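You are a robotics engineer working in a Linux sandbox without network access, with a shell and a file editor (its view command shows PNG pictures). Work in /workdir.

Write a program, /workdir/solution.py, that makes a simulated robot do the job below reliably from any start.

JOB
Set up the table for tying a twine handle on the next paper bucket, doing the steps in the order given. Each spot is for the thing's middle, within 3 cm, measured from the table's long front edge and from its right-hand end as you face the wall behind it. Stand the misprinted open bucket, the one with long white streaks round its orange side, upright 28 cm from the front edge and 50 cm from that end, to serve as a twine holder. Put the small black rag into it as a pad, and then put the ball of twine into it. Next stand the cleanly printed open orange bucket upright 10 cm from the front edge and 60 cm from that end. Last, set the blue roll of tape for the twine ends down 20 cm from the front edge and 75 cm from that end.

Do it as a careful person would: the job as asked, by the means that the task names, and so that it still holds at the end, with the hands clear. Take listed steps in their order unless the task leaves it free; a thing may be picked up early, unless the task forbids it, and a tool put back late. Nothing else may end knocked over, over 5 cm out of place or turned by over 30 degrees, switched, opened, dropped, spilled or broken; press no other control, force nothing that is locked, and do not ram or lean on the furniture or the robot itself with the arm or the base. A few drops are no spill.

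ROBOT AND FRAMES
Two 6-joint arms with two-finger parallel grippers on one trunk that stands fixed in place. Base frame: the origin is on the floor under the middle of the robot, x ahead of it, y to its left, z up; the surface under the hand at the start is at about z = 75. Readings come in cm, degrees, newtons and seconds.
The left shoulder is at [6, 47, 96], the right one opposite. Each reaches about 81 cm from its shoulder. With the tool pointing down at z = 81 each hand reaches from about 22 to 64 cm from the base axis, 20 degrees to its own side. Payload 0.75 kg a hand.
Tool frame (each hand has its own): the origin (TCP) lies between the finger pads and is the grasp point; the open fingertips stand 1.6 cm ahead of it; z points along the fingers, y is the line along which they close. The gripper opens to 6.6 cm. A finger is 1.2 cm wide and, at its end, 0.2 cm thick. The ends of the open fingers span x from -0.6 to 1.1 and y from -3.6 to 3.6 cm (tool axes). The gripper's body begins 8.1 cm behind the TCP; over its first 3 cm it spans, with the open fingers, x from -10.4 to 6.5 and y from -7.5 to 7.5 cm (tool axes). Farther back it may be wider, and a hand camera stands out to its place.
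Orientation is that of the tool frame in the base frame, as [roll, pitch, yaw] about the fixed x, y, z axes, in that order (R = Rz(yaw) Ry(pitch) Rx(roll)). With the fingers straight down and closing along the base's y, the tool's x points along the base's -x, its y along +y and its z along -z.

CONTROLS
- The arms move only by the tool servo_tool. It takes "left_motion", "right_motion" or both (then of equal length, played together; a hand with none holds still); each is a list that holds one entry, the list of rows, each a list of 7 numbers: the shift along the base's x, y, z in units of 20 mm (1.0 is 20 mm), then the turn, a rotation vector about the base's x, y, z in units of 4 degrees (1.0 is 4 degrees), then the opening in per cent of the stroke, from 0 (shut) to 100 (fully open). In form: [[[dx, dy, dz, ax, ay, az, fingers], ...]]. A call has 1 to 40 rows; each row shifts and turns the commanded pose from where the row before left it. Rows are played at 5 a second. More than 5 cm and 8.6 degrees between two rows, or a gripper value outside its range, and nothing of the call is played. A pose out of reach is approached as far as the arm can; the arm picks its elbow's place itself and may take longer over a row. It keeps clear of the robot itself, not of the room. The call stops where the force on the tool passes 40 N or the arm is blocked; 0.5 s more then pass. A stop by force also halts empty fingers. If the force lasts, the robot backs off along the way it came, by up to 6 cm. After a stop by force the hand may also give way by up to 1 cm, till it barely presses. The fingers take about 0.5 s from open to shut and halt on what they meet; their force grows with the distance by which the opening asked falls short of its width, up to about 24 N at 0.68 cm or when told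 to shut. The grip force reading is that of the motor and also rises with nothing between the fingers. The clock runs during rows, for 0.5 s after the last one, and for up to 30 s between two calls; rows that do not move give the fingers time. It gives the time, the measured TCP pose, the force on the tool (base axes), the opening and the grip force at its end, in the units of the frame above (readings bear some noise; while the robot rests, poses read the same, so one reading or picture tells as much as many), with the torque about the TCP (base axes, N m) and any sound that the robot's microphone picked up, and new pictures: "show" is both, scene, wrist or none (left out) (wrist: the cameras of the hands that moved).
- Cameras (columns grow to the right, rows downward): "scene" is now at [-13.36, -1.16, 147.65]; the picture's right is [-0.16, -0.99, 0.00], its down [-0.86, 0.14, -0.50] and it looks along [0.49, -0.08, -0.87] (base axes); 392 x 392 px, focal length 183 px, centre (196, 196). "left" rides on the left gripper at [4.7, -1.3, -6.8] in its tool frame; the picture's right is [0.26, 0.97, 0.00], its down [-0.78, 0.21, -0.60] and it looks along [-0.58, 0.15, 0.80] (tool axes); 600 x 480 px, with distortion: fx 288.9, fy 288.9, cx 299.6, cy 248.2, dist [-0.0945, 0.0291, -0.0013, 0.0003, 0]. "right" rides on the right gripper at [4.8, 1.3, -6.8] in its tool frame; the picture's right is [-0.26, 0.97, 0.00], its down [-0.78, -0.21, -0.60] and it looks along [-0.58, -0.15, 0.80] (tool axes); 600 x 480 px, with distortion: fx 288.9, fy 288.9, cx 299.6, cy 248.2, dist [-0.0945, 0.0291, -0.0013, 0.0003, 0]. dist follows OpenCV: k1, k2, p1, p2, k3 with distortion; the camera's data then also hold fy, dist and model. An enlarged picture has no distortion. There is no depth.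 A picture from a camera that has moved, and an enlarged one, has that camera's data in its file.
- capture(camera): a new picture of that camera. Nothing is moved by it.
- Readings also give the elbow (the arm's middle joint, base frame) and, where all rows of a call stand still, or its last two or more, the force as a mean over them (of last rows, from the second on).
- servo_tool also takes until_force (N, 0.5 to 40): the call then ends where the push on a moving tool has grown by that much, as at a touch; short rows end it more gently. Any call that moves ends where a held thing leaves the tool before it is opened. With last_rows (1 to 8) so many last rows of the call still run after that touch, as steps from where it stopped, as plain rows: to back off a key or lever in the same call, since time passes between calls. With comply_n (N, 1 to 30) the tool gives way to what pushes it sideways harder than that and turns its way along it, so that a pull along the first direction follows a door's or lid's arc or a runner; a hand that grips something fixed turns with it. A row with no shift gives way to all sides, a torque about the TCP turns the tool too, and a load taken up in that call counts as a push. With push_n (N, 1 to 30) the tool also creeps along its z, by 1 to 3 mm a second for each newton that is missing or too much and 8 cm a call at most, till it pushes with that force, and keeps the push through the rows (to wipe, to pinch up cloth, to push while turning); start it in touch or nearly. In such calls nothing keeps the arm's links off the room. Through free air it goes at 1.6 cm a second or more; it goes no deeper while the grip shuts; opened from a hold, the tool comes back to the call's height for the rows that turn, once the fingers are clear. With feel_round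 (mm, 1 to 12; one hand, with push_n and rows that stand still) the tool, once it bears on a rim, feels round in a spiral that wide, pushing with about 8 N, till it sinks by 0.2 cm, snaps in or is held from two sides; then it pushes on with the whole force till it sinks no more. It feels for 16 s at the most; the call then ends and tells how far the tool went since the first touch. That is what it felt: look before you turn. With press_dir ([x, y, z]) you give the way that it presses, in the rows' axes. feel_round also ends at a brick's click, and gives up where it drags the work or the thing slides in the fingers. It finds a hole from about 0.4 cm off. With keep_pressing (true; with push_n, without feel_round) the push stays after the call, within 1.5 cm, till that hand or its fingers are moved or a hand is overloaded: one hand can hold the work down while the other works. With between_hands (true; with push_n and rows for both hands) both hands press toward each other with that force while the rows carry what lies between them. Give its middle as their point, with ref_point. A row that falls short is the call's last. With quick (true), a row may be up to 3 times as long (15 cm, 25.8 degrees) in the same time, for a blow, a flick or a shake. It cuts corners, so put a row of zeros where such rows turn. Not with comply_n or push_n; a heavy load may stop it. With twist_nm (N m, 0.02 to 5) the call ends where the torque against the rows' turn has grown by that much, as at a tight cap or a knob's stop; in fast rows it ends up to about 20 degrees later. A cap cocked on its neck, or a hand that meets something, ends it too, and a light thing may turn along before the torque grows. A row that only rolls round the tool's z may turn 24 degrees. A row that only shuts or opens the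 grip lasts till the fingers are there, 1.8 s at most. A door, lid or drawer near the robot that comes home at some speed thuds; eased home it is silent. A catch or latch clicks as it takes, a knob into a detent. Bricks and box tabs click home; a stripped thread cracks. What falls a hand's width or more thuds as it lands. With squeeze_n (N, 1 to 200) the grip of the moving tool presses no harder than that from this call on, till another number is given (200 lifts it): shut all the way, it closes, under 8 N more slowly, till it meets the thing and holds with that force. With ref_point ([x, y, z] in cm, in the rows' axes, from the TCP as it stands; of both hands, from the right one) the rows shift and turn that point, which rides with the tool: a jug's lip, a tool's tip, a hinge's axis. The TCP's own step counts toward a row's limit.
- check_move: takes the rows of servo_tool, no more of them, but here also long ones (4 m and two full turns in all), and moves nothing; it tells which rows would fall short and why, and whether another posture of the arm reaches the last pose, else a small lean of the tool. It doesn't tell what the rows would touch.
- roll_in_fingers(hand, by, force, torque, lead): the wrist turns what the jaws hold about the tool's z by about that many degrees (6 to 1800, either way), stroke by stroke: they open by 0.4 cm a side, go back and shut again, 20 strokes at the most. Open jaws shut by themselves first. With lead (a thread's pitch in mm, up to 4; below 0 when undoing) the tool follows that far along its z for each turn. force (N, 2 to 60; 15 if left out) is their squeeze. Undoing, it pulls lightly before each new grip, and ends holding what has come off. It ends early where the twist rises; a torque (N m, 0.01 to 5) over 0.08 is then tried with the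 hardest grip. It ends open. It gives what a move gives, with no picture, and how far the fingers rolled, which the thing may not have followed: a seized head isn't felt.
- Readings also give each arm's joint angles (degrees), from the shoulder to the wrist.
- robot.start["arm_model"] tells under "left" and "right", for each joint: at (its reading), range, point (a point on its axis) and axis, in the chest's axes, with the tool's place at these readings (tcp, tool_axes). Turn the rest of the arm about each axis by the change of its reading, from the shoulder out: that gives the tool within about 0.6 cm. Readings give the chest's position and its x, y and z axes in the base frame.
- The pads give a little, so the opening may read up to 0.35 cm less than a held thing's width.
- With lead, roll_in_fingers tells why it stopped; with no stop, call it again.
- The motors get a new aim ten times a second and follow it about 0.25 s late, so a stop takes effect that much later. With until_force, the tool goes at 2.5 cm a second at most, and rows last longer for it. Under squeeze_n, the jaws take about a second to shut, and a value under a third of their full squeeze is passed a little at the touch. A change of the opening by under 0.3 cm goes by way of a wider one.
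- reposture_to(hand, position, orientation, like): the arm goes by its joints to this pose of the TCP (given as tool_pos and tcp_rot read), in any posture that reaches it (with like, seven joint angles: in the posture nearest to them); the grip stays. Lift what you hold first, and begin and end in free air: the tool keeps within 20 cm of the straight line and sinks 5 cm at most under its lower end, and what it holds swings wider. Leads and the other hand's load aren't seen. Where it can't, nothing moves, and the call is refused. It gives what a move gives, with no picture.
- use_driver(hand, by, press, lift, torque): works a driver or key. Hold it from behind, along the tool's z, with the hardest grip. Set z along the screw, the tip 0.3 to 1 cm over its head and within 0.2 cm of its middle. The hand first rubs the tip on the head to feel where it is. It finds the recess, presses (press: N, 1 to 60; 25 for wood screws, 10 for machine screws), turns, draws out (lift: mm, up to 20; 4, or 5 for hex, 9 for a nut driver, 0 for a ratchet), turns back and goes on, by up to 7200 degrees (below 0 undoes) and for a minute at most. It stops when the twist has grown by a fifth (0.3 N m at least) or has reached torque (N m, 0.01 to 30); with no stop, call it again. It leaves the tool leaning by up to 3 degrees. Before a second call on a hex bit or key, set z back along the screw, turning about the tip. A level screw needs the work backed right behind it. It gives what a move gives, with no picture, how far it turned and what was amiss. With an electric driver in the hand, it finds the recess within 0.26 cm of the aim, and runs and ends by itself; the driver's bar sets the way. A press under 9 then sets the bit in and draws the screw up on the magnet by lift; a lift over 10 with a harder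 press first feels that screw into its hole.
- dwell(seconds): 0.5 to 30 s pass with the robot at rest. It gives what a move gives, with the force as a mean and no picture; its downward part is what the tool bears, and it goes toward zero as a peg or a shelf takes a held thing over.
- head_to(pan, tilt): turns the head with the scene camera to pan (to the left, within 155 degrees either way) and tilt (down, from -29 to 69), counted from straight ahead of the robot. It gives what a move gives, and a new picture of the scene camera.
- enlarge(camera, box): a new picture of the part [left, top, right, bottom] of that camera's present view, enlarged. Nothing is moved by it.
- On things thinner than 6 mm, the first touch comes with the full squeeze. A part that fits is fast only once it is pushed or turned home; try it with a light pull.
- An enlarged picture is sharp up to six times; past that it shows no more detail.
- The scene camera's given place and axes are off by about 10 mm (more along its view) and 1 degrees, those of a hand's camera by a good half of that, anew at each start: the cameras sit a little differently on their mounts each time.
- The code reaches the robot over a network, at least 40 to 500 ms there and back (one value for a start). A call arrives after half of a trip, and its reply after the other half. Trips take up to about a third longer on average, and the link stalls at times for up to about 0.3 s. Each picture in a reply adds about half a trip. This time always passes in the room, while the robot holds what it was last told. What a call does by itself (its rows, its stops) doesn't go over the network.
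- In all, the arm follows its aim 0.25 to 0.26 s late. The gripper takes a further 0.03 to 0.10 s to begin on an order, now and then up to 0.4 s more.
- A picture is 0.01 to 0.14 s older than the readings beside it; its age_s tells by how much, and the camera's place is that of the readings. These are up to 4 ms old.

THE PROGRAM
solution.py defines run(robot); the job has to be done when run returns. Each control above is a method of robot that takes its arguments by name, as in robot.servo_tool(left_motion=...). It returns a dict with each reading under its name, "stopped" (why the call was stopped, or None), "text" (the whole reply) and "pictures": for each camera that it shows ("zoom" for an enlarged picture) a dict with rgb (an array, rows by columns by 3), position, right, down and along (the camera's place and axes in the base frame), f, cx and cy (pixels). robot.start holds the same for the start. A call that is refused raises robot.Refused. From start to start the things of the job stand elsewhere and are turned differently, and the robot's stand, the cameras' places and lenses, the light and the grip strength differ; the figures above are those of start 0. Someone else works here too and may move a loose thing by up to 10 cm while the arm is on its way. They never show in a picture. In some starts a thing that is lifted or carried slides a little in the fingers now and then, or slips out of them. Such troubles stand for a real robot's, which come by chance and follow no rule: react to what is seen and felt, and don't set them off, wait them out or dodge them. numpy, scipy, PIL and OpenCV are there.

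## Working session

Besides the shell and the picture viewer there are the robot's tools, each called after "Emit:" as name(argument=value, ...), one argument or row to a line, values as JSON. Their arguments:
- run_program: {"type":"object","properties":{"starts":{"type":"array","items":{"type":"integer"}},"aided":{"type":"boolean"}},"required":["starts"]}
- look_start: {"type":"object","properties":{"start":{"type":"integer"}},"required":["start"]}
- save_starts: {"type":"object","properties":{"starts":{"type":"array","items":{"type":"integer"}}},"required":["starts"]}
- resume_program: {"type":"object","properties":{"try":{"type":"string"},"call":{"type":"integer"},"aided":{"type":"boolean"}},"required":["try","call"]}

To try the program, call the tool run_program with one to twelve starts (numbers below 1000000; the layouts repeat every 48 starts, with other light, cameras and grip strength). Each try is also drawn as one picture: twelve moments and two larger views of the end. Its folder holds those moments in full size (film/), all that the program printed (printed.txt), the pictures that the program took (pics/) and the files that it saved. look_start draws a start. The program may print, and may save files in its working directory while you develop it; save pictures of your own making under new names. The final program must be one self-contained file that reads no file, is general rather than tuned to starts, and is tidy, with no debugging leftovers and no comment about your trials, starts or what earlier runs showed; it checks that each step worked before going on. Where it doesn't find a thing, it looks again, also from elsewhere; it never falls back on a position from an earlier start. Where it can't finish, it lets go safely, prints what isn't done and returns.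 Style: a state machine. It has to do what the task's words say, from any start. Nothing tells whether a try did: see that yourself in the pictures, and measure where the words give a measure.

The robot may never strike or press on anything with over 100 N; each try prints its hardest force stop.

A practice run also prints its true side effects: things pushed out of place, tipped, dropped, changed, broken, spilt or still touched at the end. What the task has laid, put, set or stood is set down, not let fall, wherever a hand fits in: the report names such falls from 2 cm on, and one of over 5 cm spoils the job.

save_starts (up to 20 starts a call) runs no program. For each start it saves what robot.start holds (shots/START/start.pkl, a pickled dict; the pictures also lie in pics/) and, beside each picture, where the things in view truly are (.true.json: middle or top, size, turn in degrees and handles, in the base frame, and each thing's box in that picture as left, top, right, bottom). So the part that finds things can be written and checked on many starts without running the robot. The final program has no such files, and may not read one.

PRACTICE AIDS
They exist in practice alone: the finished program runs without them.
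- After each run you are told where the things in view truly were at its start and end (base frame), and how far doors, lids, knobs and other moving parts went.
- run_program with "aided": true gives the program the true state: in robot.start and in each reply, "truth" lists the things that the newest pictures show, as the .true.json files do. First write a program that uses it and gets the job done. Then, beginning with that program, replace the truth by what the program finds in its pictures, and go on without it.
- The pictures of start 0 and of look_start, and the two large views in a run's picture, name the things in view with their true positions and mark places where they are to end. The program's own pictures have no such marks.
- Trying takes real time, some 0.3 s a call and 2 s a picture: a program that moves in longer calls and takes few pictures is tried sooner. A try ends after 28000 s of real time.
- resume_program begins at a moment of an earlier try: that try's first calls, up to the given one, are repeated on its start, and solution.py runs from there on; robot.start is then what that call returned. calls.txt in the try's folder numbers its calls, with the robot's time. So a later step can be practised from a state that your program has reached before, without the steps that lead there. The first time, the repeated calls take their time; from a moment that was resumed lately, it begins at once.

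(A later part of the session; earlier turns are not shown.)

```bash
cd /workdir; cat src/e_plan.py; cat dev/xr4.py; cat dev/tail.py
```

```text
# ---------------------------------------------------------------- things and how to take them

def grip_axes(z, y):
    z = unit(z)
    y = unit(y - z * (y * z).sum(-1, keepdims=True))
    return np.stack([np.cross(y, z), y, z], -1)


def leanings(side, place, amounts):
    """Tool axes at every yaw, leaning by each amount about towards the shoulder."""
    yaw, amount, swing = options(np.arange(0, 360, 15), amounts, (-40, 0, 40))
    lean = np.radians(amount)[:, None] * heading(bearing(place[:2] - SHOULDER[side][:2]) + swing - 90)
    return tool_axes(lean, yaw), amount


def wall_grips(middle, radius, slope, leans):
    """Grips all round a ring's wall, with one finger inside it and one outside."""
    around, flip, lean = options(np.arange(0, 360, 15), (-1, 1), leans)
    out = heading(around)
    R = grip_axes(-UP - out * np.tan(np.radians(slope)), out * flip[:, None]) @ turn(np.outer(np.radians(lean), (0, 1, 0)))
    return middle + radius * out, R, (lean / 20) ** 2


class Thing:
    """Something that the job moves, to a spot on the table or (with no spot) into the holder.

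    Each kind tells its radius and top, the opening that takes it, the widths that mean it is held,
    and the distances from its grip at which the hand looks at it. What goes into the holder also tells
    the opening that releases it there, and how far aside from the middle it is best put.
    """
    level = False                            # carried low and without tilting
    slack = 0.0                              # how far over its rest it is let go, to come out of the fingertips
    distances, squeeze = (15, 6), FULL_SQUEEZE

    def __init__(self, name, spot=None):
        self.name, self.spot = name, spot
        self.place, self.done, self.tries, self.failed_grips = None, False, 0, []

    def posts(self):
        """Upright cylinders (x, y, radius, top) that enclose it."""
        return [(*self.place, self.radius, self.top)]

    def take_nearest(self, places):
        if places:
            self.place = min(places, key=lambda place: 0 if self.place is None else norm(place - self.place))
        return bool(places)


class Bucket(Thing):
    radius, top, opening, widths, level = RIM_R, RIM_Z, 70, (-1, 0.8), True
    distances = (13, 6)
    covered = np.zeros((0, 2))               # where something lies on its floor, counted from its middle

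    def outline(self):
        rings = [ring(wall_radius(z) + 0.25, z, 24) for z in np.linspace(TABLE_Z, RIM_Z, 4)]
        return at_height(self.place, 0) + np.concatenate(rings)

    def grips(self, side):
        return wall_grips(at_height(self.place, RIM_Z - 2), RIM_R - 0.4, 5.7, (-30, -20, -10, 0, 10, 20, 30))

    def find(self, colours, area, table):
        others = [thing.place for thing in table.buckets() if thing is not self]
        return self.take_nearest([place for place in find_buckets(colours, area)
                                  if all(norm(place - other) > RIM_R + 2 for other in others)])


class Tape(Thing):
    radius, top, opening, widths, level = TAPE_R, TAPE_Z, 70, (1.1, 2.8), True

    def outline(self):
        return at_height(self.place, 0) + np.r_[ring(TAPE_R, TABLE_Z, 16), ring(TAPE_R, TAPE_Z, 16)]

    def grips(self, side):
        return wall_grips(at_height(self.place, TABLE_Z + 2.3), (TAPE_R + CORE_R) / 2, 3, np.arange(-45, 46, 15))

    def find(self, colours, area, table):
        return self.take_nearest(find_tapes(table.unhidden(colours), area))


class Ball(Thing):
    radius, top, opening, widths = BALL_R, TABLE_Z + 2 * BALL_R, 100, (4.25, 6.4)
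    release, slack = 100, 0.6
    aside = 3.0                              # it would roll to the holder's wall, and so is set down there

    def outline(self):
        rings = [ring(BALL_R * np.cos(a), BALL_R * np.sin(a), 10) for a in np.radians((-85, -45, 0, 45, 85))]
        return at_height(self.place, TABLE_Z + BALL_R) + np.concatenate(rings)

    def grips(self, side):
        """It is wider than the gripper opens, so the fingertips take it above its middle."""
        R, lean = leanings(side, self.place, np.arange(0, 46, 7.5))
        return at_height(self.place, TABLE_Z + BALL_R) - R @ (0.28, 0, 3.05), R, (lean / 25) ** 2

    def find(self, colours, area, table):
        return self.take_nearest(find_balls(table.unhidden(colours), area))

    def patch_in(self, colours, bucket):
        return floor_patch(colours, colours.twine, bucket.place, FLOOR_Z + 2 + BALL_R, 0.12)


class Rag(Thing):
    radius, top, opening, widths = 5.5, TABLE_Z + 2.8, 100, (0.2, 4.5)
    release, aside = 55, 0.0
    squeeze = 6                              # harder, the fingertips may dig in and catch
    axis = np.array([0.0, 1.0, 0.0])

    def posts(self):
        return [(*(self.place + along * self.axis[:2]), 3.2, self.top) for along in (-2.5, 0, 2.5)]

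    def outline(self):
        axes = np.stack([self.axis, np.cross(UP, self.axis), UP], -1)
        return placed(box(np.linspace(-5, 5, 5), (-2.5, 0, 2.5), (-1.3, 1.3)), at_height(self.place, RAG_Z), axes)

    def grips(self, side):
        """Across the roll near one end, leaning along it, so that it reaches down into the holder later.

        Where the hand must lean far across the roll to reach it, the fingers pinch that end lengthwise.
        """
        crosswise = options((-1, 1), (-1, 1), (20, 33, 45), np.arange(-35, 36, 5), (-20, -10, 0, 10, 20))
        lengthwise = options((-1, 1), (-1, 1), (0, 10, 20), (-44, -41, -38, -34, 34, 38, 41, 44), (-85, -65, 65, 85))
        end, flip, along, across, skew = np.c_[crosswise, lengthwise][..., None]
        axis = end * self.axis
        beside = np.cross(axis, UP)
        R = grip_axes(axis * np.tan(np.radians(along)) + beside * np.tan(np.radians(across)) - UP,
                      flip * (beside + axis * np.tan(np.radians(skew))))
        p = at_height(self.place, RAG_Z + 0.5) - 3 * axis - beside * np.tan(np.radians(across))
        rise = np.degrees(np.arcsin(R[:, 2, 1]))
        return p, R, (rise / 11) ** 2 + np.minimum((along - 33) ** 2 + skew ** 2, 35 ** 2)[:, 0] / 15 ** 2

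    def find(self, colours, area, table):
        for middle, axis, (length, width), whole in find_rags(table.unhidden(colours), area, table.top()):
            if whole and length < 15 and width < 10:
                self.place, self.axis = middle, axis if axis @ self.axis > 0 else -axis
                return True
            if self.place is None or norm(middle - self.place) < 3.5:
                self.place = middle if self.place is None else self.place
                return True
        return False

    def patch_in(self, colours, bucket):
        return floor_patch(colours, ramp(colours.light, -1.0, -1.3), bucket.place, FLOOR_Z + 1.3, 0.15)


class Table:
    """What is known of the table and of what is on it."""

    def __init__(self, things):
        self.things, self.corner, self.stacks, self.heap = things, None, [], np.zeros((0, 2))

    def top(self):
        return self.corner + 1, self.corner + (70, 200)

    def work_area(self):
        return self.corner + (3, 5), self.corner + (58, 95)

    def goal(self, thing):
        return None if thing.spot is None else self.corner + thing.spot

    def buckets(self):
        return [thing for thing in self.things if isinstance(thing, Bucket) and thing.place is not None]

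    def unhidden(self, colours):
        return colours.behind([bucket.outline() for bucket in self.buckets()])

    def gap(self, points, without=()):
        """Least distance from each set of points to the robot's stand, the wall and what is on the table."""
        x, y, z = points[..., :1], points[..., 1:2], points[..., 2:]

        def apart(out, up):
            return (np.hypot(out.clip(0), up.clip(0)) + np.maximum(out, up).clip(max=0)).min((-1, -2), initial=50)

        def distance(posts):
            posts = np.reshape(posts, (-1, 4))
            return apart(np.hypot(x - posts[:, 0], y - posts[:, 1]) - posts[:, 2], z - posts[:, 3])

        solid = [post for thing in self.things if thing.place is not None and thing not in without for post in thing.posts()]
        solid += [(*place, RIM_R + 2.5, TABLE_Z + 29) for place in self.stacks]
        solid += [(*shoulder[:2], 8, shoulder[2] + 3) for shoulder in SHOULDER.values()]
        soft = [(*place, 1.0, TABLE_Z + 2) for place in self.heap]
        gaps = [distance(solid), distance(soft).clip(0) + 0.8, apart(x - STAND_X, z - STAND_Z)]
        if self.corner is not None:
            gaps.append(self.corner[0] + TABLE_DEPTH - x.max((-1, -2)))
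        return np.min(gaps, 0)


# ---------------------------------------------------------------- planning

RELAY_COST = 9.0                             # of setting a thing down once more, for another hand or grip
MEETING = np.array([34.0, 0.0, 106.0])       # where one hand can take something from the other


class Hold:
    """A thing in the fingers: the pose in which it was taken, and its shape in the tool frame."""

    def __init__(self, thing, p, R):
        self.thing, self.p, self.R = thing, p, R
        self.arm = p - at_height(thing.place, 0)
        self.points = (thing.outline() - p) @ R

    def standing_at(self, places, turns):
        """Poses that put the thing at those places (z: its height over the table), turned by those degrees."""
        spin = turn(np.outer(np.radians(turns), UP))
        return places + spin @ self.arm, spin @ self.R


def crowding(gap):
    return np.where(gap > 0.1, 8 * ramp(gap, 3.5, 0) ** 3, np.inf)


def poor_sight(hand, table, p, R):
    """Cost of pointing the hand's camera towards the window on the left, or past the cloth."""
    camera = placed(hand.mount[1][None], p, R)
    rays = placed(unit(box((-0.8, -0.45, 0.45, 0.8), (-0.7, -0.3), 1)) @ hand.mount[0], np.zeros(3), R)
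    hits = camera + rays * (camera[..., 2:] - TABLE_Z) / np.maximum(-rays[..., 2:], 0.1)
    front = STAND_X if table.corner is None else table.corner[0]
    return ramp((R @ hand.mount[0][2])[..., 1], 0, 0.6) + 2 * ramp(hits[..., 0], front + 8, front).mean(-1) ** 2


def alike(R, other):
    return (R * other).sum((1, 2)) > 1 + 2 * np.cos(np.radians(25))


def cheapest(cost, count):
    order = np.argsort(cost)[:count]
    return order[np.isfinite(cost[order])]


def approach_cost(hand, table, thing, p, R):
    """Cost of the room that the open hand has at those grips of a thing, and on its way there."""
    fingers, body = hand.fingers(p, R, thing.opening), hand.body(p, R)
    gaps = [body[..., 2].min(-1) - TABLE_Z, table.gap(body) + 1]
    for back in (0, 5, 10):
        gaps.append(table.gap(np.concatenate([fingers, body], -2) - back * R[:, None, :, 2], [thing]))
    return crowding(np.min(gaps, 0))


def grips_of(hand, thing):
    """A thing's grips, raised where a fingertip would meet the table, and their costs."""
    p, R, cost = thing.grips(hand.side)
    lowest = hand.fingers(p, R, thing.opening)[..., 2].min(-1)
    return p + np.outer((TABLE_Z + 0.25 - lowest).clip(0), UP), R, cost


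def plan_standing(hand, table, hold, place):
    """Best way to stand a held thing on the table: (cost, p, R)."""
    p, R = hold.standing_at(at_height(place, hold.thing.slack), np.arange(0, 360, 10))
    turned = abs(posture(hand.side, p, R)[1] - posture(hand.side, hold.p, hold.R)[1])
    cost = hand.strain(p + 3 * UP * hold.thing.level, R) + approach_cost(hand, table, hold.thing, p, R) + turned / 90
    return cost.min(), p[cost.argmin()], R[cost.argmin()]


def plan_inserting(hand, table, hold, holder):
    """Best way to lay a held thing into the holder, as low as the hand fits in: (cost, p, R)."""
    def lowest(points, margin):
        radii = np.array([FOOT_R - 0.1, RIM_R - 0.45, RIM_R - 0.4, RIM_R + 2 * margin, RIM_R + 2 * margin + 0.3]) - margin
        floor = np.interp(norm(points[..., :2] - holder.place), radii, (TABLE_Z, RIM_Z, RIM_Z + 0.1, RIM_Z + 0.1, TABLE_Z + 2))
        return (floor - points[..., 2]).max(-1)

    thing = hold.thing
    axes, _ = leanings(hand.side, holder.place, np.r_[0:15:5, 15:30:2.5, 30:51:5])
    offsets = np.r_[ring(0, 0, 1), ring(1.2, 0, 6), ring(2.2, 0, 8), ring(3.0, 0, 15)]
    offsets = offsets[norm(offsets) < thing.aside + 2.5]
    padding = 2 * (norm(offsets[:, None, :2] - holder.covered) < 2.5).sum(-1) * CELL ** 2 / (np.pi * 2.5 ** 2)
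    R, offset, pad = np.repeat(axes, len(offsets), 0), np.tile(offsets, (len(axes), 1)), np.tile(padding, len(axes))
    middle = R @ hold.points.mean(0)
    height = middle[:, 2] - (R[:, 2] @ hold.points.T).min(-1)
    p = at_height(holder.place, FLOOR_Z + 0.3) + offset + np.outer(height + pad, UP) - middle
    cost = (hand.strain(p + 2 * UP, R) + 0.5 * poor_sight(hand, table, p, R) + 4 * ramp(height, 4.6, 5.6)
            + 0.7 * abs(norm(offset) - thing.aside))
    use = cheapest(cost + 2 * pad + norm((p - 8 * R[..., 2])[:, :2] - holder.place), 3000)
    p, R, cost, pad = p[use], R[use], cost[use], pad[use]
    shape = np.concatenate([hand.fingers(p, R, thing.release), placed(hand.housing, p, R)], -2)
    fall = np.maximum(lowest(shape, 0.6), lowest(placed(hold.points, p, R), 0.6)).clip(0)
    drop = fall + 0.7 * pad
    p, cost = p + np.outer(fall.clip(thing.slack), UP), np.where(fall + pad < 4.6, cost + drop + 0.8 * drop ** 2, np.inf)
    use = cheapest(cost, 60)
    if not len(use):
        return np.inf, None, None
    p, R = p[use], R[use]
    cost = cost[use] + crowding(table.gap(hand.body(p, R), [thing, holder]))
    return cost.min(), p[cost.argmin()], R[cost.argmin()]


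def plan_putting(hand, table, hold, place):
    if place is None:
        return plan_inserting(hand, table, hold, table.things[0])
    return plan_standing(hand, table, hold, place)


def plan_move(hand, table, thing, place):
    """Best of a thing's grips for taking it to a place (None: into the holder): (cost, its number)."""
    p, R, cost = grips_of(hand, thing)
    cost = cost + hand.strain(p + 3 * UP * thing.level, R) + poor_sight(hand, table, p - 6 * R[..., 2], R)
    for side, failed in thing.failed_grips:
        cost += 2 * (side == hand.side) * alike(R, failed)
    use = cheapest(cost, 200)
    if not len(use):
        return np.inf, None
    cost = cost[use] + approach_cost(hand, table, thing, p[use], R[use])
    best = np.inf, None
    for _ in range(8):
        i = cost.argmin()
        if cost[i] >= best[0]:
            break
        total = cost[i] + plan_putting(hand, table, Hold(thing, p[use[i]], R[use[i]]), place)[0]
        best = min(best, (total, use[i]), key=lambda plan: plan[0])
        cost[alike(R[use], R[use[i]])] = np.inf
    return best


def free_places(table, thing, cost_of, count):
    """Places with room for a thing and the hand round it, the cheapest first."""
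    places = table_grid(*zip(table.corner + (thing.radius + 3, 20), table.corner + (45, 90)), 2).reshape(-1, 3)
    room = table.gap(places[:, None], [thing]) - thing.radius
    cost = np.where(room > 2, cost_of(places[:, :2]) + 10 * ramp(room, 7, 2), np.inf)
    return places[cheapest(cost, count), :2]


def plan_step(hands, table, thing):
    """Hand, grip and place for a thing's next move: to its goal, or to where both hands reach it well."""
    goal = table.goal(thing)
    plans = [(*plan_move(hand, table, thing, goal), hand, goal) for hand in hands]
    if min(plan[0] for plan in plans) > RELAY_COST:
        def farther_shoulder(places):
            return np.max([norm(places - shoulder[:2]) for shoulder in SHOULDER.values()], 0)

        for place in free_places(table, thing, farther_shoulder, 3):
            moved = copy.copy(thing)
            moved.place = place
            later = copy.copy(table)
            later.things = [moved if other is thing else other for other in table.things]
            if norm(place - thing.place) > 5:
                rest = RELAY_COST + min(plan_move(hand, later, moved, goal)[0] for hand in hands)
                for hand in hands:
                    cost, grip = plan_move(hand, table, thing, place)
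                    plans.append((cost + rest, grip, hand, place))
    cost, grip, hand, place = min(plans, key=lambda plan: plan[0])
    if not np.isfinite(cost):
        raise Setback(f"no hand can move the {thing.name} from where it is")
    return hand, grip, place


def plan_meeting(giver, taker):
    """Poses of both hands, well apart and over the buckets, in which one grips what hangs from the other."""
    choices = []
    for hand, p, leans in ((giver, MEETING, (25, 35)), (taker, MEETING - 5.5 * UP, (55, 70))):
        R, _ = leanings(hand.side, p, leans)
        p = np.tile(p, (len(R), 1))
        cost = hand.strain(p, R) + 20 * R[:, 2, 1] ** 2
        choices.append([(cost[i], p[i], R[i], hand.body(p[i], R[i])) for i in cheapest(cost, 40)])

    def cost_of(pair):
        (cost, _, R, body), (other_cost, _, other_R, other_body) = pair
        gap = norm(body[:, None] - other_body).min()
        return cost + other_cost + crowding(gap / 2 - 1) - 5 * (R[:, 1] @ other_R[:, 1]) ** 2

    return [choice[1:3] for choice in min(itertools.product(*choices), key=cost_of)]


def plan_view(hand, table, point, distance, slant):
    """A pose from which the hand's camera sees a point past the fingers, slant degrees off plumb: (cost, p, R)."""
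    R, _ = leanings(hand.side, point, np.arange(-20, 51, 10))
    ray = unit((0, -0.36, 1)) @ hand.mount[0]
    p = point - R @ (hand.mount[1] + distance * ray)
    turned = abs(posture(hand.side, p, R)[1] - posture(hand.side, *hand.pose())[1])
    askew = np.arccos(-(R @ ray)[:, 2].clip(-1, 1)) - np.radians(slant)
    cost = hand.strain(p, R) + 20 * askew ** 2 + poor_sight(hand, table, p, R) + turned / 120
    shape = np.concatenate([hand.fingers(p, R, 100), hand.body(p, R), placed(hand.load, p, R)], -2)
    cost += crowding(table.gap(shape) - 2)
    return cost.min(), p[cost.argmin()], R[cost.argmin()]


def shortfall(p, gap, wanted):
    """How far a path falls short of the wanted room, beyond what its two ends do."""
    from_ends = np.minimum(gap[0] + 0.3 * norm(p - p[0]), gap[-1] + 0.3 * norm(p - p[-1]))
    return (np.minimum(wanted, from_ends) - gap).clip(0).max()


def plan_travel(hand, table, p, R, without=()):
    """The lowest way to a pose that clears everything: the rise that begins it, and the rest."""
    start, ways = hand.pose(), []
    for height in (0, 94, 98, 103, 108, 113):
        over = [(at_height(q, max(q[2], height)), axes) for q, axes in (start, (p, R))]
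        legs = [hand.eased(*hand.between(*keys)) for keys in ((start, over[0]), (*over, (p, R)))]
        path = [np.concatenate(part) for part in zip(*legs)]
        shape = np.concatenate([hand.fingers(*path, 100), hand.body(*path), placed(hand.load, *path)], -2)
        gap = np.minimum(table.gap(shape, without), shape[..., 2].min(-1) - TABLE_Z)
        ways.append((10 * shortfall(path[0], gap, 3.0) + 0.05 * len(gap), legs))
    return min(ways, key=lambda way: way[0])[1]


def plan_level_carry(hand, table, hold, p, R):
    """The lowest way to carry a thing level to over where the pose stands it, round or over what is between."""
    start = hand.pose()
    ends = [at_height(q + axes @ hold.R.T @ -hold.arm, 0) for q, axes in (start, (p, R))]
    yaws = [posture(hand.side, *pose)[1] for pose in ((hold.p, hold.R), start, (p, R))]
    share = np.linspace(0, 1, int(max(norm(ends[1] - ends[0]) / 1.2, abs(yaws[2] - yaws[1]) / 4)) + 3)[:, None]
    aside, ways = np.cross(UP, unit(ends[1] - ends[0])), []
    for lift, bow in zip(*options((2.5, 5, 10, 18), (0, -3, 3, -7, 7, -12, 12))):
        places = ends[0] + share * (ends[1] - ends[0]) + bow * np.sin(np.pi * share) * aside + lift * UP
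        path = hold.standing_at(places, yaws[1] - yaws[0] + share[:, 0] * (yaws[2] - yaws[1]))
        shape = np.concatenate([hand.fingers(*path, 0), hand.body(*path), placed(hold.points, *path)], -2)
        short = shortfall(path[0], table.gap(shape, [hold.thing]), 1.8)
        off_table = (table.corner[0] + FOOT_R - places[1:-1, 0]).clip(0).max()
        ways.append((10 * short + off_table + 0.4 * lift + 0.1 * abs(bow) + min(hand.strain(*path).max(), 6), path))
    return min(ways, key=lambda way: way[0])[1]




def _survey(self):
    r = self.hands[0]; r.command = r.command[0] + 3.14 * UP, r.command[1]; r.opening = 55
    self.hands[1].opening = 70
    self.table.corner = np.array([19.8, -47.8]); t = self.table
    for th, p in zip(t.things, ((48.0, 2.3), None, (49.4, 18.8), (28.8, 23.9), (45.5, 31.6))): th.place = None if p is None else np.array(p)
    t.stacks = [t.corner + [16.9, 106.1]]
    g = table_grid((8, 32), (4, 36), 3).reshape(-1, 3)[:, :2]; t.heap = t.corner + g[(((g - [19, 20]) / [12, 16]) ** 2).sum(1) < 1]
    for h in self.hands: h.look()
    assert self.head.aim(5, 50, corners(t.work_area(), TABLE_Z), [self.clean.place])
    self.holder.done = True; self.thing = t.things[1]; self.thing.tries = __TRIES__; self.hand = r
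    return self.check
Job.survey = _survey
_ch = Job.choose
def _choose(self):
    r = _ch(self)
    return None if self.thing is self.table.things[2] else r
Job.choose = _choose
_run = run
def run(robot):
    robot.start['pictures'] = {s: robot.capture(camera=s)['pictures'][s] for s in ('left', 'right')}
    global fit_mount
    fit_mount = lambda a, b: None
    _run(robot)


# ======== development logging ========
import pickle, time
_F = open('dev.txt', 'w'); _T = {}; _N = [0]; _LOOKS = []
_NAME = {'misprinted bucket': 'misprinted bucket', 'clean bucket': 'blank bucket', 'rag': 'rag', 'ball of twine': 'ball of twine', 'tape': 'masking tape'}
np.set_printoptions(precision=2, suppress=True, linewidth=200)
def _log(*a): print(_N[0], *a, file=_F, flush=True)
def _note(r):
    for t in (r.get('truth') or [])[::-1]: _T[t['name']] = dict(t, at=_N[0])
def _tr(n):
    t = _T.get(_NAME.get(n, n))
    return None if t is None else {k: t[k] for k in ('at', 'centre', 'tilt', 'corners') if k in t}
def _wrap(cls, name, after):
    f = getattr(cls, name)
    def g(self, *a, **k):
        r = f(self, *a, **k); after(self, r, *a, **k); return r
    setattr(cls, name, g)
def _call(self, r, name, **k):
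    old = dict(_T); _N[0] += 1; _note(r)
    j = _J[0] if _J else None
    for n in _NAME.values():
        if n in old and _T[n]['at'] == _N[0] and norm(np.array(_T[n]['centre']) - old[n]['centre']) > 0.25 and not (j and j.hold and _NAME[j.thing.name] == n):
            _log('   MOVED', n, old[n]['centre'], old[n]['at'], _T[n]['centre'])
    extra = [l for l in r['text'].split('\n') if not l.startswith(('left_', 'right_', 'time', 'chest', 'head', 'left joints', 'right joints'))]
    if name == 'servo_tool' and extra: _log('   TEXT', extra)
_wrap(Rig, 'call', _call)
_J = []
def _held(h, p, R):
    j = _J[0]
    t = j.thing and j.hand is h and h.opening == 0 and _tr(j.thing.name)
    return f'HELD{(np.array(t["centre"]) - p) @ R} z{t["centre"][2]} tl{t.get("tilt")}' if t and t['at'] == _N[0] else ''
def _play(self, r, commands, speed, rest=1, **k):
    d = self.rig.readings; s = self.side; p, R = self.pose(); lean, yaw, roll = posture(s, p, R)
    _log(f'  {s[0]} p{p} ln{np.degrees(norm(lean)):.0f} yw{yaw:.0f} lag{self.read()[0]-self.command[0]} F{d[s+"_force"]} w{self.width()} t{d["time_s"]}', _held(self, p, R), k or '', r or '')
_wrap(Hand, 'play', _play)
_look = Hand.look
def _hlook(self, *a, **k):
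    p, R = self.pose(); n = len(self.cloths); r = _look(self, *a, **k); q, S = self.pose()
    _log(f'  look {self.side[0]}', f'innov{q-p} {np.degrees(rotvec(S@R.T))}' if len(self.cloths) > n else 'NO CLOTH')
    if r is not None: _LOOKS.append(dict(n=_N[0], cam=self.side, R=r.view.R, C=r.view.C, cloth=np.median(self.cloths, 0), pose=(q, S), width=self.width(), load=self.load, truth=dict(_T), fit=len(self.cloths) > n))
    return r
Hand.look = _hlook
_wrap(Head, 'look', lambda self, r, *a: _LOOKS.append(dict(n=_N[0], cam='zoom', R=r.view.R, C=r.view.C, cloth=self.cloth, truth=dict(_T))))
for _c in (Bucket, Ball, Tape, Rag):
    def _found(self, r, colours, area, table):
        t = _tr(self.name)
        _log(f'   find {self.name}:', r, self.place, getattr(self, 'axis', ''), '' if t is None or self.place is None else f'err{self.place - t["centre"][:2]} at{t["at"]} z{t["centre"][2]} tilt{t.get("tilt")}')
    _wrap(_c, 'find', _found)
for _f in ('rim_share', 'floor_patch', 'streakiness', 'find_corner', 'find_stack'):
    def _mk(name, f):
        def g(*a, **k):
            r = f(*a, **k); _log('   ', name, (len(r) * CELL ** 2, r.mean(0) if len(r) else '') if name == 'floor_patch' and r is not None else r); return r
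        return g
    globals()[_f] = _mk(_f, globals()[_f])
_ps = plan_step
def plan_step(hands, table, thing):
    t0 = time.process_time(); r = _ps(hands, table, thing); _log('   plan', thing.name, r[0].side, r[1], r[2], f'{time.process_time()-t0:.1f}s'); return r
_pp = Job.withdraw
def _withdraw(self):
    _log('   before release', _tr(self.thing.name)); _pp(self)
Job.withdraw = _withdraw
for _s in ('survey', 'identify', 'choose', 'search', 'reach', 'take', 'carry', 'put', 'check', 'recover', 'give_up'):
    def _mk(name, f):
        def g(self):
            _log('STATE', name, self.thing and self.thing.name, self.thing and _tr(self.thing.name) or '')
            try: return f(self)
            except Setback as e: _log('SETBACK', e); raise
        return g
    setattr(Job, _s, _mk(_s, getattr(Job, _s)))
def run(robot):
    _note(robot.start); j = Job(robot); _J.append(j)
    try: j.run()
    finally:
        _log('END', j.table.corner, j.table.stacks, len(j.table.heap)); pickle.dump((_LOOKS, j.table.corner, j.table.heap), open('looks.pkl', 'wb'))
```

```bash
cd /workdir; cat src/a_base.py src/b_arm.py
```

```text
"""Sets up the table for tying a twine handle on a paper bucket.

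The checks of the tablecloth serve as a ruler: every picture is registered to
them, which gives the true pose of its camera, and so of the hand that bears it.
All lengths are in cm, all places in the base frame as the cloth fixes it.
"""
import copy
import itertools

import cv2
import numpy as np
from scipy.ndimage import grey_dilation, grey_opening, map_coordinates, white_tophat
from scipy.optimize import least_squares
from scipy.spatial.transform import Rotation

TABLE_Z, TABLE_DEPTH = 75.0, 72.0
CHECK = 4.242                                # period of the cloth's pattern
UP = np.array([0.0, 0.0, 1.0])
DOWN = np.diag([-1.0, 1.0, -1.0])            # tool axes with the fingers down


def unit(v):
    v = np.asarray(v, float)
    return v / np.maximum(np.linalg.norm(v, axis=-1, keepdims=True), 1e-9)


def norm(v):
    return np.linalg.norm(v, axis=-1)


def turn(vector):
    """Matrix of a rotation vector in radians (or of an array of them)."""
    return Rotation.from_rotvec(np.reshape(vector, (-1, 3))).as_matrix().reshape(np.shape(vector) + (3,))


def rotvec(matrix):
    return Rotation.from_matrix(matrix).as_rotvec()


def heading(degrees):
    a = np.radians(degrees)
    return np.stack([np.cos(a), np.sin(a), np.zeros_like(a)], -1)


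def at_height(xy, z):
    xy = np.asarray(xy, float)[..., :2]
    return np.concatenate([xy, np.full(xy.shape[:-1] + (1,), float(z))], -1)


def ring(radius, z, count):
    return radius * heading(np.arange(count) * 360.0 / count) + z * UP


def blur(image, sigma):
    return cv2.GaussianBlur(np.asarray(image, np.float32), (0, 0), sigma)


def lookup(image, uv):
    return map_coordinates(image, [uv[..., 1], uv[..., 0]], order=1, mode="nearest")


def wrap(value, period):
    return (value + period / 2) % period - period / 2


def ramp(value, zero, one):
    return np.clip((value - zero) / (one - zero), 0, 1).astype(np.float32)


def bearing(v):
    return np.degrees(np.arctan2(v[..., 1], v[..., 0]))


def options(*choices):
    """Every combination of the choices, as one flat array for each."""
    return [a.ravel().astype(float) for a in np.meshgrid(*choices, indexing="ij")]


def box(xs, ys, zs):
    return np.stack(options(xs, ys, zs), -1)


def placed(points, p, R):
    """Points of the tool frame in the base frame, for one pose of the tool or an array of poses."""
    return points @ np.swapaxes(R, -1, -2) + p[..., None, :]


# ---------------------------------------------------------------- pictures

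class View:
    """A picture with the pose (R: rows right, down, along; C: place) of its camera."""

    def __init__(self, picture):
        self.rgb = picture["rgb"]
        self.R = Rotation.from_matrix([picture[k] for k in ("right", "down", "along")]).as_matrix()
        self.C = np.array(picture["position"], float)
        self.f = np.array([picture["f"], picture.get("fy", picture["f"])], float)
        self.centre = np.array([picture["cx"], picture["cy"]], float) - 0.5
        self.dist = np.array(picture.get("dist", np.zeros(5)), float)
        self.size = np.array(self.rgb.shape[1::-1])
        self.smooth = blur(self.rgb, 0.8)
        self.cloth_colour = None

    def project(self, points):
        c = (np.asarray(points, float) - self.C) @ self.R.T
        depth = np.maximum(c[..., 2], 1e-3)
        x, y = c[..., 0] / depth, c[..., 1] / depth
        k1, k2, p1, p2, k3 = self.dist
        r2 = np.minimum(x * x + y * y, 2.5)
        k = 1 + r2 * (k1 + r2 * (k2 + r2 * k3))
        u = x * k + 2 * p1 * x * y + p2 * (r2 + 2 * x * x)
        v = y * k + 2 * p2 * x * y + p1 * (r2 + 2 * y * y)
        return np.clip(np.stack([u, v], -1) * self.f + self.centre, -9999, 9999)

    def rays(self, uv):
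        uv = np.asarray(uv, float)
        matrix = np.array([[self.f[0], 0, self.centre[0]], [0, self.f[1], self.centre[1]], [0, 0, 1]])
        flat = cv2.undistortPointsIter(uv.reshape(-1, 1, 2), matrix, self.dist, None, None, (3, 20, 1e-6))
        flat = flat.reshape(-1, 2)
        return unit(np.c_[flat, np.ones(len(flat))] @ self.R).reshape(uv.shape[:-1] + (3,))

    def on_plane(self, uv, z):
        d = self.rays(uv)
        return self.C + d * ((z - self.C[2]) / np.minimum(d[..., 2:], -1e-3))

    def inside(self, uv, margin=1):
        return np.all((uv >= margin) & (uv <= self.size - 1 - margin), -1)

    def sample(self, image, grid):
        """The image's values at a 2-D array of points in space; 0 outside the picture."""
        uv = self.project(grid).astype(np.float32)
        return cv2.remap(image, uv[..., 0], uv[..., 1], cv2.INTER_LINEAR)


def table_grid(x_range, y_range, step, z=TABLE_Z):
    x, y = np.meshgrid(np.arange(*x_range, step), np.arange(*y_range, step), indexing="ij")
    return np.stack([x, y, np.full_like(x, z)], -1)


def robust_solve(rows, values, weights, damping):
    x = np.zeros(rows.shape[1])
    for _ in range(5):
        residual = values - rows @ x
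        spread = max(1.5 * np.median(abs(residual)), 0.01)
        w = weights / (1 + (residual / spread / 2) ** 2)
        x = np.linalg.solve(rows.T @ (rows * w[:, None]) + damping * np.eye(len(x)), rows.T @ (values * w))
    return x, spread


def fit_cloth(view, rough):
    """Turns and lifts the camera till the checks lie square and at their true size.

    Returns (phase of the pattern in x and y, area of cloth used), or None with
    the view left as it was.
    """
    before = view.R, view.C
    log = np.log(view.smooth + 4)
    tint = log[..., 2] - log[..., 0]
    lit = (view.smooth.mean(2) > 0.3 * np.percentile(view.smooth, 75)) & (view.smooth.max(2) < 250)
    grid = table_grid((15, 100), (-65, 65), CHECK / 8)
    k = 2 * np.pi / CHECK
    waves = [np.exp(-1j * k * grid[..., i]) for i in (0, 1)]
    coarse_rounds = 6 if rough else 3
    usable = lit
    for round_ in range(coarse_rounds + 3):
        mask = cv2.erode(usable.astype(np.float32), np.ones((5, 5), np.uint8), borderValue=0)
        seen = view.sample(np.dstack([tint * mask, mask]), grid)
        dx, dy, dz = np.moveaxis(grid - view.C, -1, 0)
        w = (seen[..., 1] > 0.99) & (view.f[0] * CHECK * -dz / (dx * dx + dy * dy + dz * dz) > 5)
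        signal = np.clip(seen[..., 0] - blur(seen[..., 0] * w, 5) / (blur(w, 5) + 1e-3), -0.15, 0.15) * w
        sigma = 5 if round_ < coarse_rounds else 7
        energy = np.sqrt(blur(signal ** 2, sigma) * blur(w, sigma)) + 1e-3
        local = [(blur(signal * e.real, sigma) + 1j * blur(signal * e.imag, sigma)) / energy for e in waves]
        good = np.clip((np.minimum(*map(abs, local)) - 0.2) / 0.15, 0, 1) * w * (blur(w, sigma) > 0.6)
        if (good > 0).sum() < 200:
            view.R, view.C = before
            return None
        usable = lit & (abs(tint - np.median(seen[..., 0][good > 0])) < 0.3)
        slopes = [np.stack([-dx * dy / dz, dz + dx * dx / dz, -dy, -dx / dz], -1),
                  np.stack([-dz - dy * dy / dz, dx * dy / dz, dx, -dy / dz], -1)]
        parts = []
        if round_ < coarse_rounds:           # from the phase steps between neighbours
            for z, slope in zip(local, slopes):
                for a, b in ((np.s_[4::2, ::2], np.s_[:-4:2, ::2]), (np.s_[::2, 4::2], np.s_[::2, :-4:2])):
                    both = good[a] * good[b]
                    use = both > 0
                    parts.append(((slope[a] - slope[b])[use], np.angle(z[a] * z[b].conj())[use] / k, both[use]))
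        else:                                # from the phase itself
            use = good > 0
            phase = np.array([np.angle((z * good).sum()) for z in local])
            for i, (z, slope) in enumerate(zip(local, slopes)):
                rows = np.c_[slope[use], np.tile(np.eye(2)[i], (use.sum(), 1))]
                parts.append((rows, np.angle(z[use] * np.exp(-1j * phase[i])) / k, good[use]))
        rows, values, weights = (np.concatenate(p) for p in zip(*parts))
        if len(values) < 30:
            view.R, view.C = before
            return None
        step, spread = robust_solve(rows, values, weights, 1e-3)
        view.R = view.R @ turn(step[:3]).T
        view.C = view.C + step[3] * UP
    area = good.sum() * (CHECK / 8) ** 2
    if spread > 0.09 or area < 150 or norm(rotvec(view.R.T @ before[0])) > 0.25 or abs(view.C[2] - before[1][2]) > 4:
        view.R, view.C = before
        return None
    view.cloth_colour = np.median(view.sample(view.smooth, grid)[good > 0], 0)
    return phase / k + step[4:], area


def finger_outline():
    """Points on the outline of the open fingers (tool frame), with its direction and side there."""
    points, tangents, sides = [], [], []
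    for side in (-1, 1):
        a, b = np.array([0.76, 3.275 * side, 1.58]), np.array([-0.205, 3.275 * side, 1.58])
        outer, inner = np.array([0.21, 0.417 * side, -1]), np.array([-0.352, 0.096 * side, -1])
        edges = ((a + [0, 0.235 * side, 0], outer, np.linspace(0.25, 2.6, 12), 1),
                 (a, b - a, np.linspace(0.2, 0.8, 6), -1),
                 (b, inner, np.linspace(0.25, 4.0, 12), -1))
        for start, direction, steps, sense in edges:
            points += [start + t * direction for t in steps]
            tangents += [sense * direction] * len(steps)
            sides += [side] * len(steps)
    return np.array(points), np.array(tangents), np.array(sides)


def fit_mount(picture, mount):
    """The hand camera's pose in the tool frame, from the open fingers in its picture; None if unclear."""
    view = View(picture)
    grey = view.smooth.mean(2)
    points, tangents, sides = finger_outline()

    def outline(x):
        view.R, view.C = mount[0] @ turn(x[3:]).T, mount[1] + x[:3]
        uv = view.project(points)
        along = unit(view.project(points + 0.05 * tangents) - uv)
        return uv, np.c_[along[:, 1], -along[:, 0]] * sides[:, None]

    _, normal = outline(np.zeros(6))
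    axis = np.arange(-1.7, 1.71, 0.1)
    shifts = np.stack(np.meshgrid(axis, axis, axis), -1).reshape(-1, 3)
    uv = view.project(points - shifts[:, None])
    log = np.log(blur(grey, 1.2) + 8)
    within = lookup(log, uv - 3 * normal)
    score = (np.clip(lookup(log, uv + 3 * normal) - within, -0.3, 0.8) - 0.1 * within).mean(1)
    x = np.r_[shifts[score.argmax()], 0, 0, 0]
    for reach in (5, 3):
        uv, normal = outline(x)
        steps = np.arange(-reach, reach + 0.01, 0.25)
        line = uv[:, None] + normal[:, None] * steps[:, None]
        rise = lookup(grey, line + normal[:, None]) - lookup(grey, line - normal[:, None])
        best = (rise * np.exp(-lookup(grey, line - 3 * normal[:, None]) / 40)).argmax(1)
        edge, clear = uv + normal * steps[best, None], rise[np.arange(len(uv)), best] > 5
        fit = least_squares(lambda x: np.r_[((outline(x)[0] - edge) * normal).sum(1) * clear / 0.5,
                                            x[:3] / 0.45, x[3:] / 0.007], x, loss="soft_l1")
        x = fit.x
    agree = clear & (abs(fit.fun[:len(points)]) < 2.5)
    if min(agree[sides == side].mean() for side in (-1, 1)) < 0.6:
        return None
    outline(x)
    return view.R, view.C


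# ---------------------------------------------------------------- arms

SHOULDER = {"left": np.array([6.0, 47.0, 96.0]), "right": np.array([6.0, -47.0, 96.0])}
STAND_X, STAND_Z = 18.3, 83.8                # front and top of the plate that bears the arms, with a margin
UPPER_ARM, FOREARM, HAND_LENGTH = 30.6, 30.0, 20.0
FULL_OPENING = 6.6


def arm_points(side, p, R):
    """Elbow and wrist of an arm whose tool has that pose (arrays of poses work too)."""
    wrist = p - HAND_LENGTH * R[..., 2]
    span = wrist - SHOULDER[side]
    length = np.minimum(norm(span), UPPER_ARM + FOREARM - 0.01)[..., None]
    along = unit(span)
    above = unit(UP - along * along[..., 2:])
    foot = (length ** 2 + UPPER_ARM ** 2 - FOREARM ** 2) / (2 * length)
    return SHOULDER[side] + along * foot + above * np.sqrt(np.maximum(UPPER_ARM ** 2 - foot ** 2, 0)), wrist


def jacobian(side, p, R):
    """Shift and turn of the tool for a turn of each joint."""
    elbow, wrist = arm_points(side, p, R)
    hinge, forearm = unit(np.cross(UP, wrist - SHOULDER[side])), unit(wrist - elbow)
    joints = ((SHOULDER[side], UP), (SHOULDER[side], hinge), (elbow, hinge), (wrist, forearm),
              (wrist, unit(np.cross(forearm, R[:, 2]))), (wrist, R[:, 2]))
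    return np.array([np.r_[np.cross(axis, p - point), axis] for point, axis in joints]).T


class PoseError:
    """How the true pose of a tool differs from its reading.

    A Gaussian process: offsets of the joints, plus a part that changes with the posture.
    """
    JOINTS = np.radians([1.5, 1.0, 1.0, 2.5, 2.5, 3.0]) ** 2
    COMMON = np.array([0.5, 0.5, 0.2, 0.005, 0.005, 0.005]) ** 2
    LOCAL = np.array([0.25, 0.25, 0.2, 0.012, 0.012, 0.012]) ** 2
    NOISE = np.array([0.06, 0.06, 0.05, 0.003, 0.003, 0.003]) ** 2

    def __init__(self, side):
        self.side = side
        self.poses, self.errors, self.noise, self.weights = [], [], [], None

    def describe(self, p, R):
        return np.r_[p, 12 * R.ravel()], jacobian(self.side, p, R)

    def kernel(self, a, b):
        near = np.exp(-norm(a[0] - b[0]) / 20)
        return (a[1] * self.JOINTS) @ b[1].T + np.diag(self.COMMON + self.LOCAL * near)

    def add(self, read, true, doubt):
        self.poses = self.poses[-24:] + [self.describe(*read)]
        self.errors = self.errors[-24:] + [np.r_[true[0] - read[0], rotvec(true[1] @ read[1].T)]]
        self.noise = [n * 1.5 for n in self.noise[-24:]] + [self.NOISE * doubt]
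        gram = np.block([[self.kernel(a, b) for b in self.poses] for a in self.poses])
        noise = np.minimum(np.concatenate(self.noise), np.tile(25 * self.NOISE, len(self.noise)))
        self.weights = np.linalg.solve(gram + np.diag(noise), np.concatenate(self.errors))

    def at(self, p, R):
        if self.weights is None:
            return np.zeros(6)
        here = self.describe(p, R)
        return np.hstack([self.kernel(here, b) for b in self.poses]) @ self.weights

    def to_true(self, p, R):
        e = self.at(p, R)
        return p + e[:3], turn(e[3:]) @ R

    def to_read(self, p, R):
        read = p, R
        for _ in range(2):
            e = self.at(*read)
            read = p - e[:3], turn(-e[3:]) @ R
        return read
```

```bash
cd /workdir; cat src/c_find.py; cat dev/build.sh; ls runs | tail -20
```

```text
# ---------------------------------------------------------------- finding things

RIM_Z, RIM_R, FOOT_R, FLOOR_Z = TABLE_Z + 14.4, 8.7, 6.9, TABLE_Z + 0.6
BALL_R = 3.7
TAPE_R, CORE_R, TAPE_Z = 5.6, 3.8, TABLE_Z + 2.5
RAG_Z = TABLE_Z + 1.3
FRONT_STRIP = 0.9                            # bare wood between the front edge and the cloth
CELL = 0.2                                   # grid step of the searches


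def wall_radius(z):
    return FOOT_R + (RIM_R - 0.25 - FOOT_R) * (z - TABLE_Z) / (RIM_Z - TABLE_Z)


class Colours:
    """What each pixel of a view looks like, judged against the colour of the cloth."""

    def __init__(self, view, cloth):
        self.view = view
        red, green, blue = np.moveaxis(np.log((view.smooth + 4) / (cloth + 4)).astype(np.float32), -1, 0)
        self.light, self.warm, self.lilac = (red + green + blue) / 3, red - blue, (red + blue) / 2 - green
        self.twine = ramp(self.warm, 0.27, 0.42) * ramp(self.warm, 1.3, 1.0) * ramp(self.lilac, -0.03, -0.08)
        self.white = ramp(abs(self.warm - 0.12), 0.35, 0.25) * ramp(self.lilac, -0.025, -0.055) * ramp(self.light, -1.1, -0.8)
        self.blue = ramp(self.warm, -0.25, -0.5)
        self.orange = ramp(red - green, 0.35, 0.6)
        self.pale = green - red
        self.clear = np.ones_like(red)

    def hide(self, *bodies):
        """Marks as unseen what lies behind the convex hull of each set of points."""
        for points in bodies:
            ahead = (points - self.view.C) @ self.view.R[2] > 0.3
            if ahead.sum() > 2:
                hull = cv2.convexHull(self.view.project(points[ahead]).round().astype(np.int32))
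                cv2.fillConvexPoly(self.clear, hull, 0)
        return self

    def behind(self, bodies):
        other = copy.copy(self)
        other.clear = self.clear.copy()
        return other.hide(*bodies)

    def flat(self, image, grid):
        """The image on a grid of points, zero where it is unseen, and where it is seen."""
        steep = unit(self.view.C - grid)[..., 2] > 0.4
        seen = ((self.view.sample(self.clear, grid) > 0.99) & steep).astype(np.float32)
        return self.view.sample(image, grid) * (seen if image.ndim == 2 else seen[..., None]), seen


def within(points, area):
    """Which points lie over an area ((x0, y0), (x1, y1))."""
    return np.all((points[..., :2] >= area[0]) & (points[..., :2] <= area[1]), -1)


def grid_round(area, margin, z, step=CELL):
    """Grid over an area and a margin round it, and which of its points lie in the area."""
    low, high = np.array(area, float)
    grid = table_grid(*zip(low - margin, high + margin), step, z)
    return grid, within(grid, area)


def ring_mean(values, seen, inner, outer, least, harmonic=0):
    """Mean of the seen values in a ring round each cell; fades where under `least` of it is seen."""
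    axis = np.arange(-int(outer / CELL) - 1, int(outer / CELL) + 2) * CELL
    offset = axis[:, None] + 1j * axis
    kernel = ramp(abs(offset), inner - CELL / 2, inner + CELL / 2) * ramp(abs(offset), outer + CELL / 2, outer - CELL / 2)
    kernel /= kernel.sum()

    def total(image, weights):
        return cv2.filter2D(image.astype(np.float32), -1, weights.astype(np.float32), borderType=cv2.BORDER_CONSTANT)

    turned = kernel * np.exp(1j * harmonic * np.angle(offset))
    result = total(values.real, turned.real) + (total(values.imag, turned.imag) if harmonic else 0)
    return result / np.maximum(total(seen, kernel), least)


def peaks(score, grid, least, apart):
    """Places of the best scores, best first."""
    found, score = [], score.copy()
    while score.max() > least and len(found) < 4:
        found.append(grid.reshape(-1, 3)[score.argmax(), :2])
        score[norm(grid[..., :2] - found[-1]) < apart] = 0
    return found


def find_buckets(colours, area):
    """Upright open buckets: an edge all along a rim's circle, white inside it."""
    grid, allowed = grid_round(area, RIM_R + 1, RIM_Z - 0.15)
    image, seen = colours.flat(np.dstack([colours.light, 1.5 * colours.warm, 3 * colours.lilac]), grid)
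    slopes = np.gradient(blur(image, 0.7), axis=(0, 1))
    edge = ((slopes[0] + 1j * slopes[1]) ** 2).sum(-1)
    sure = cv2.erode(seen, np.ones((5, 5), np.uint8))
    rim = ring_mean(edge / (abs(edge) + 0.05 ** 2) * sure, sure, RIM_R - 0.15, RIM_R + 0.15, 0.28, harmonic=2)
    white = ring_mean(*colours.flat(colours.white, grid), RIM_R - 1.3, RIM_R - 0.2, 0.25)
    beyond = ring_mean(*colours.flat(colours.white, grid), RIM_R + 0.4, RIM_R + 1, 0.25)
    return peaks(rim * np.clip(white - 0.5 * beyond, 0, 1) * allowed, grid, 0.35, 2 * RIM_R - 3)


def find_tapes(colours, area):
    """Rolls of tape lying flat: a blue ring round a hole."""
    grid, allowed = grid_round(area, TAPE_R + 1, TAPE_Z)
    blue, seen = colours.flat(colours.blue, grid)
    score = ring_mean(blue, seen, CORE_R + 0.35, TAPE_R - 0.1, 0.45) - ring_mean(blue, seen, CORE_R - 0.8, CORE_R + 0.25, 0.2)
    return peaks(score * allowed, grid, 0.55, 2 * TAPE_R)


def ball_score(colours, grid):
    """How well a disc of twine with none round it fits a ball at each point of the grid."""
    ray = grid - colours.view.C
    across = unit(np.cross(ray, colours.view.R[0]))
    upward = np.cross(unit(ray), across)
    outline = BALL_R / np.sqrt(1 - np.minimum((BALL_R / norm(ray)[..., None]) ** 2, 0.5))

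    def share(image, sizes):
        samples = [colours.flat(image, grid + outline * (x * across + y * upward))
                   for size in sizes for x, y, _ in ring(size, 0, 20)]
        found, seen = np.mean(samples, 0)
        return found / np.maximum(seen, 0.5)

    return share(colours.twine, (0.5, 0.78, 0.9)) + share(1 - colours.twine, (1.03, 1.2)) - 1


def find_balls(colours, area, z=TABLE_Z + BALL_R + 0.1):
    grid, allowed = grid_round(area, 1, z, step=1.0)
    found = []
    for rough in peaks(ball_score(colours, grid) * allowed, grid, 0.45, 2 * BALL_R):
        fine, _ = grid_round((rough, rough), 1.5, z, step=0.1)
        found += peaks(blur(ball_score(colours, fine), 1), fine, 0.7, 2 * BALL_R)
    return found


def find_rags(colours, area, table):
    """Black patches with a sharp outline, as (middle, long axis, (length, width), seen whole)."""
    grid, allowed = grid_round(area, 9, RAG_Z)
    light, seen = colours.flat(colours.light, grid)
    seen = (seen > 0) & within(grid, table)
    if not seen.any():
        return []
    black = (seen & (light < np.percentile(light[seen], 60) - 0.7)).astype(np.uint8)
    black = cv2.morphologyEx(black, cv2.MORPH_OPEN, cv2.getStructuringElement(cv2.MORPH_ELLIPSE, (11, 11)))
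    count, labels = cv2.connectedComponents(black)
    found = []
    for patch in (labels == i for i in range(1, count)):
        away = cv2.distanceTransform((~patch).astype(np.uint8), cv2.DIST_L2, 3) * CELL
        border = (away > 0.3) & (away < 0.8)
        points = grid[patch][:, :2]
        if not 30 < len(points) * CELL ** 2 < 220 or not allowed[patch].any() or seen[border].mean() < 0.5:
            continue
        depth = np.median(light[border & seen]) - np.median(light[patch])
        if depth > 0.55:
            spread, axes = np.linalg.eigh(np.cov(points.T))
            found.append((depth, points.mean(0), at_height(axes[:, 1], 0), np.sqrt(12 * spread[::-1]), seen[border].mean() > 0.9))
    return [patch[1:] for patch in sorted(found, key=lambda patch: -patch[0])]


def streakiness(colours, place):
    """How far thin, long, pale bands run round a bucket's side towards the camera; None if too little shows."""
    angles = bearing(colours.view.C[:2] - place) + np.arange(-55, 56)
    z = np.arange(TABLE_Z + 2, RIM_Z - 1, 0.1)[:, None, None]
    wall = at_height(place, 0) + heading(angles) * wall_radius(z) + z * UP
    pale, seen = colours.flat(colours.pale, wall)
    facing = (unit(colours.view.C - wall) * (heading(angles) - 0.11 * UP)).sum(-1).min(0) > 0.05
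    usable = facing & (seen.min(0) > 0)
    if usable.mean() < 0.6:
        return None
    thin = grey_dilation(white_tophat(pale, (31, 1), mode="nearest"), (3, 1)) * usable
    streak = ramp(grey_opening(thin, (1, 33), mode="constant"), 0.06, 0.18)[15:-8, usable]
    return np.mean([half.max(0).mean() for half in np.array_split(streak, 2)])


def find_corner(colours):
    """Where the table's front edge meets its right-hand end; None unless both show clearly."""
    grid = table_grid((5, 70), (-85, 0), CELL)
    image, seen = colours.flat(np.dstack([colours.light, colours.warm, colours.lilac]), grid)
    light, warm, lilac = np.moveaxis(image, -1, 0)
    cloth = seen * (abs(warm) < 0.3) * (lilac > -0.04) * (light > -0.8)
    corner = []
    for axis in (0, 1):
        level, sure, covered = (np.moveaxis(a, axis, 0) for a in (light, seen, cloth))
        lines = covered.sum(0) * CELL > 8
        level, sure, covered = level[:, lines], sure[:, lines], covered[:, lines]
        both = sure[4:] * sure[:-4]
        rise = (ramp(level[4:] - level[:-4], 0.1, 0.8) * both).sum(1) / np.maximum(both.sum(1), 8 / CELL)
        share = covered.sum(1) / np.maximum(sure.sum(1), 8 / CELL)
        begins = int(np.argmax(blur(share[:, None], 3) > 0.3))
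        near = np.arange(max(begins - int(7 / CELL), 0), min(begins + int(4 / CELL), len(rise)))
        if rise[near].max() < 0.3:
            return None
        corner.append(grid[0, 0, axis] + CELL * (near[blur(rise[:, None], 1)[near].argmax()] + 2))
    return np.array(corner) - (FRONT_STRIP, 0)


def find_stack(colours, area):
    """A stack of buckets upside down: orange higher up than one bucket, with rims and twine below."""
    grid, _ = grid_round(area, 0, 0, step=0.7)
    ray = unit(at_height(grid - colours.view.C, 0))
    across = np.cross(UP, ray)

    def share(image, heights, angles, radius):
        samples = [colours.flat(image, grid + radius * (y * across - x * ray) + z * UP)
                   for z in heights for x, y, _ in heading(np.array(angles))]
        found, seen = np.mean(samples, 0)
        return found / np.maximum(seen, 0.5)

    front, solid = (-70, -35, 0, 35, 70), ramp(colours.warm, 0.15, 0.3)
    score = (share(colours.orange, (RIM_Z + 1, RIM_Z + 4, RIM_Z + 7), front, 7.5)
             * share(solid, (TABLE_Z + 1, TABLE_Z + 5, TABLE_Z + 9), front, RIM_R)
             * (1 - share(solid, (TABLE_Z,), front, RIM_R + 3)))
    return peaks(blur(score, 1), grid, 0.3, 3 * RIM_R)


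def find_heap(colours, area):
    """Places where loose twine lies thick."""
    grid, _ = grid_round(area, 0, TABLE_Z + 1.5, step=0.5)
    twine, _ = colours.flat(colours.twine, grid)
    return grid[::6, ::6][blur(twine, 3)[::6, ::6] > 0.4][:, :2]


def rim_share(colours, middle):
    """Share of a rim round that point, where it shows ahead of the fingers, that is white with none outside it."""
    uv = colours.view.project(middle + np.stack([ring(RIM_R + out, 0, 720) for out in (1, 0, *np.arange(-1, 0.7, 0.2))]))
    shows = colours.view.inside(uv) & (uv[..., 1] < colours.view.centre[1]) & (lookup(colours.clear, uv) > 0.99)
    white, seen = lookup(colours.white, uv) * shows, shows[0] & shows[1]
    return (white[1:].max(0) * (1 - white[0]))[seen].sum() / max(seen.sum(), 12)


def floor_patch(colours, image, place, z, least):
    """Where the image is set inside a bucket at that height, counted from its middle.

    Empty if that makes up under the least share of what shows; None if little shows.
    """
    grid, _ = grid_round((place, place), FOOT_R, z)
    floor = norm(grid[..., :2] - place) < FOOT_R - 0.7
    ray = colours.view.C - grid
    at_rim = grid + ray * (RIM_Z - z) / ray[..., 2:]
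    values, seen = colours.flat(image, grid)
    shows = floor & (seen > 0) & (norm(at_rim[..., :2] - place) < RIM_R - 0.6)
    if shows.sum() < 0.5 * floor.sum():
        return None
    return grid[shows & (values > 0.5) & (values[shows].mean() > least)][:, :2] - place


#!/bin/bash
cd /workdir
if [ "$1" = final ]; then cat src/*.py > solution.py; else cat src/*.py dev/tail.py > solution.py; fi
python3 -c "import ast;ast.parse(open('solution.py').read())"; wc -l solution.py
024_start24
025_start19
025_start27
026_start65
026_start66
026_start67
026_start68
026_start70
026_start71
026_start72
026_start73
027_start71
028_start71
029_start71
030_start71
031_start71
032_start71
033_start71
034_start71
035_start71
```

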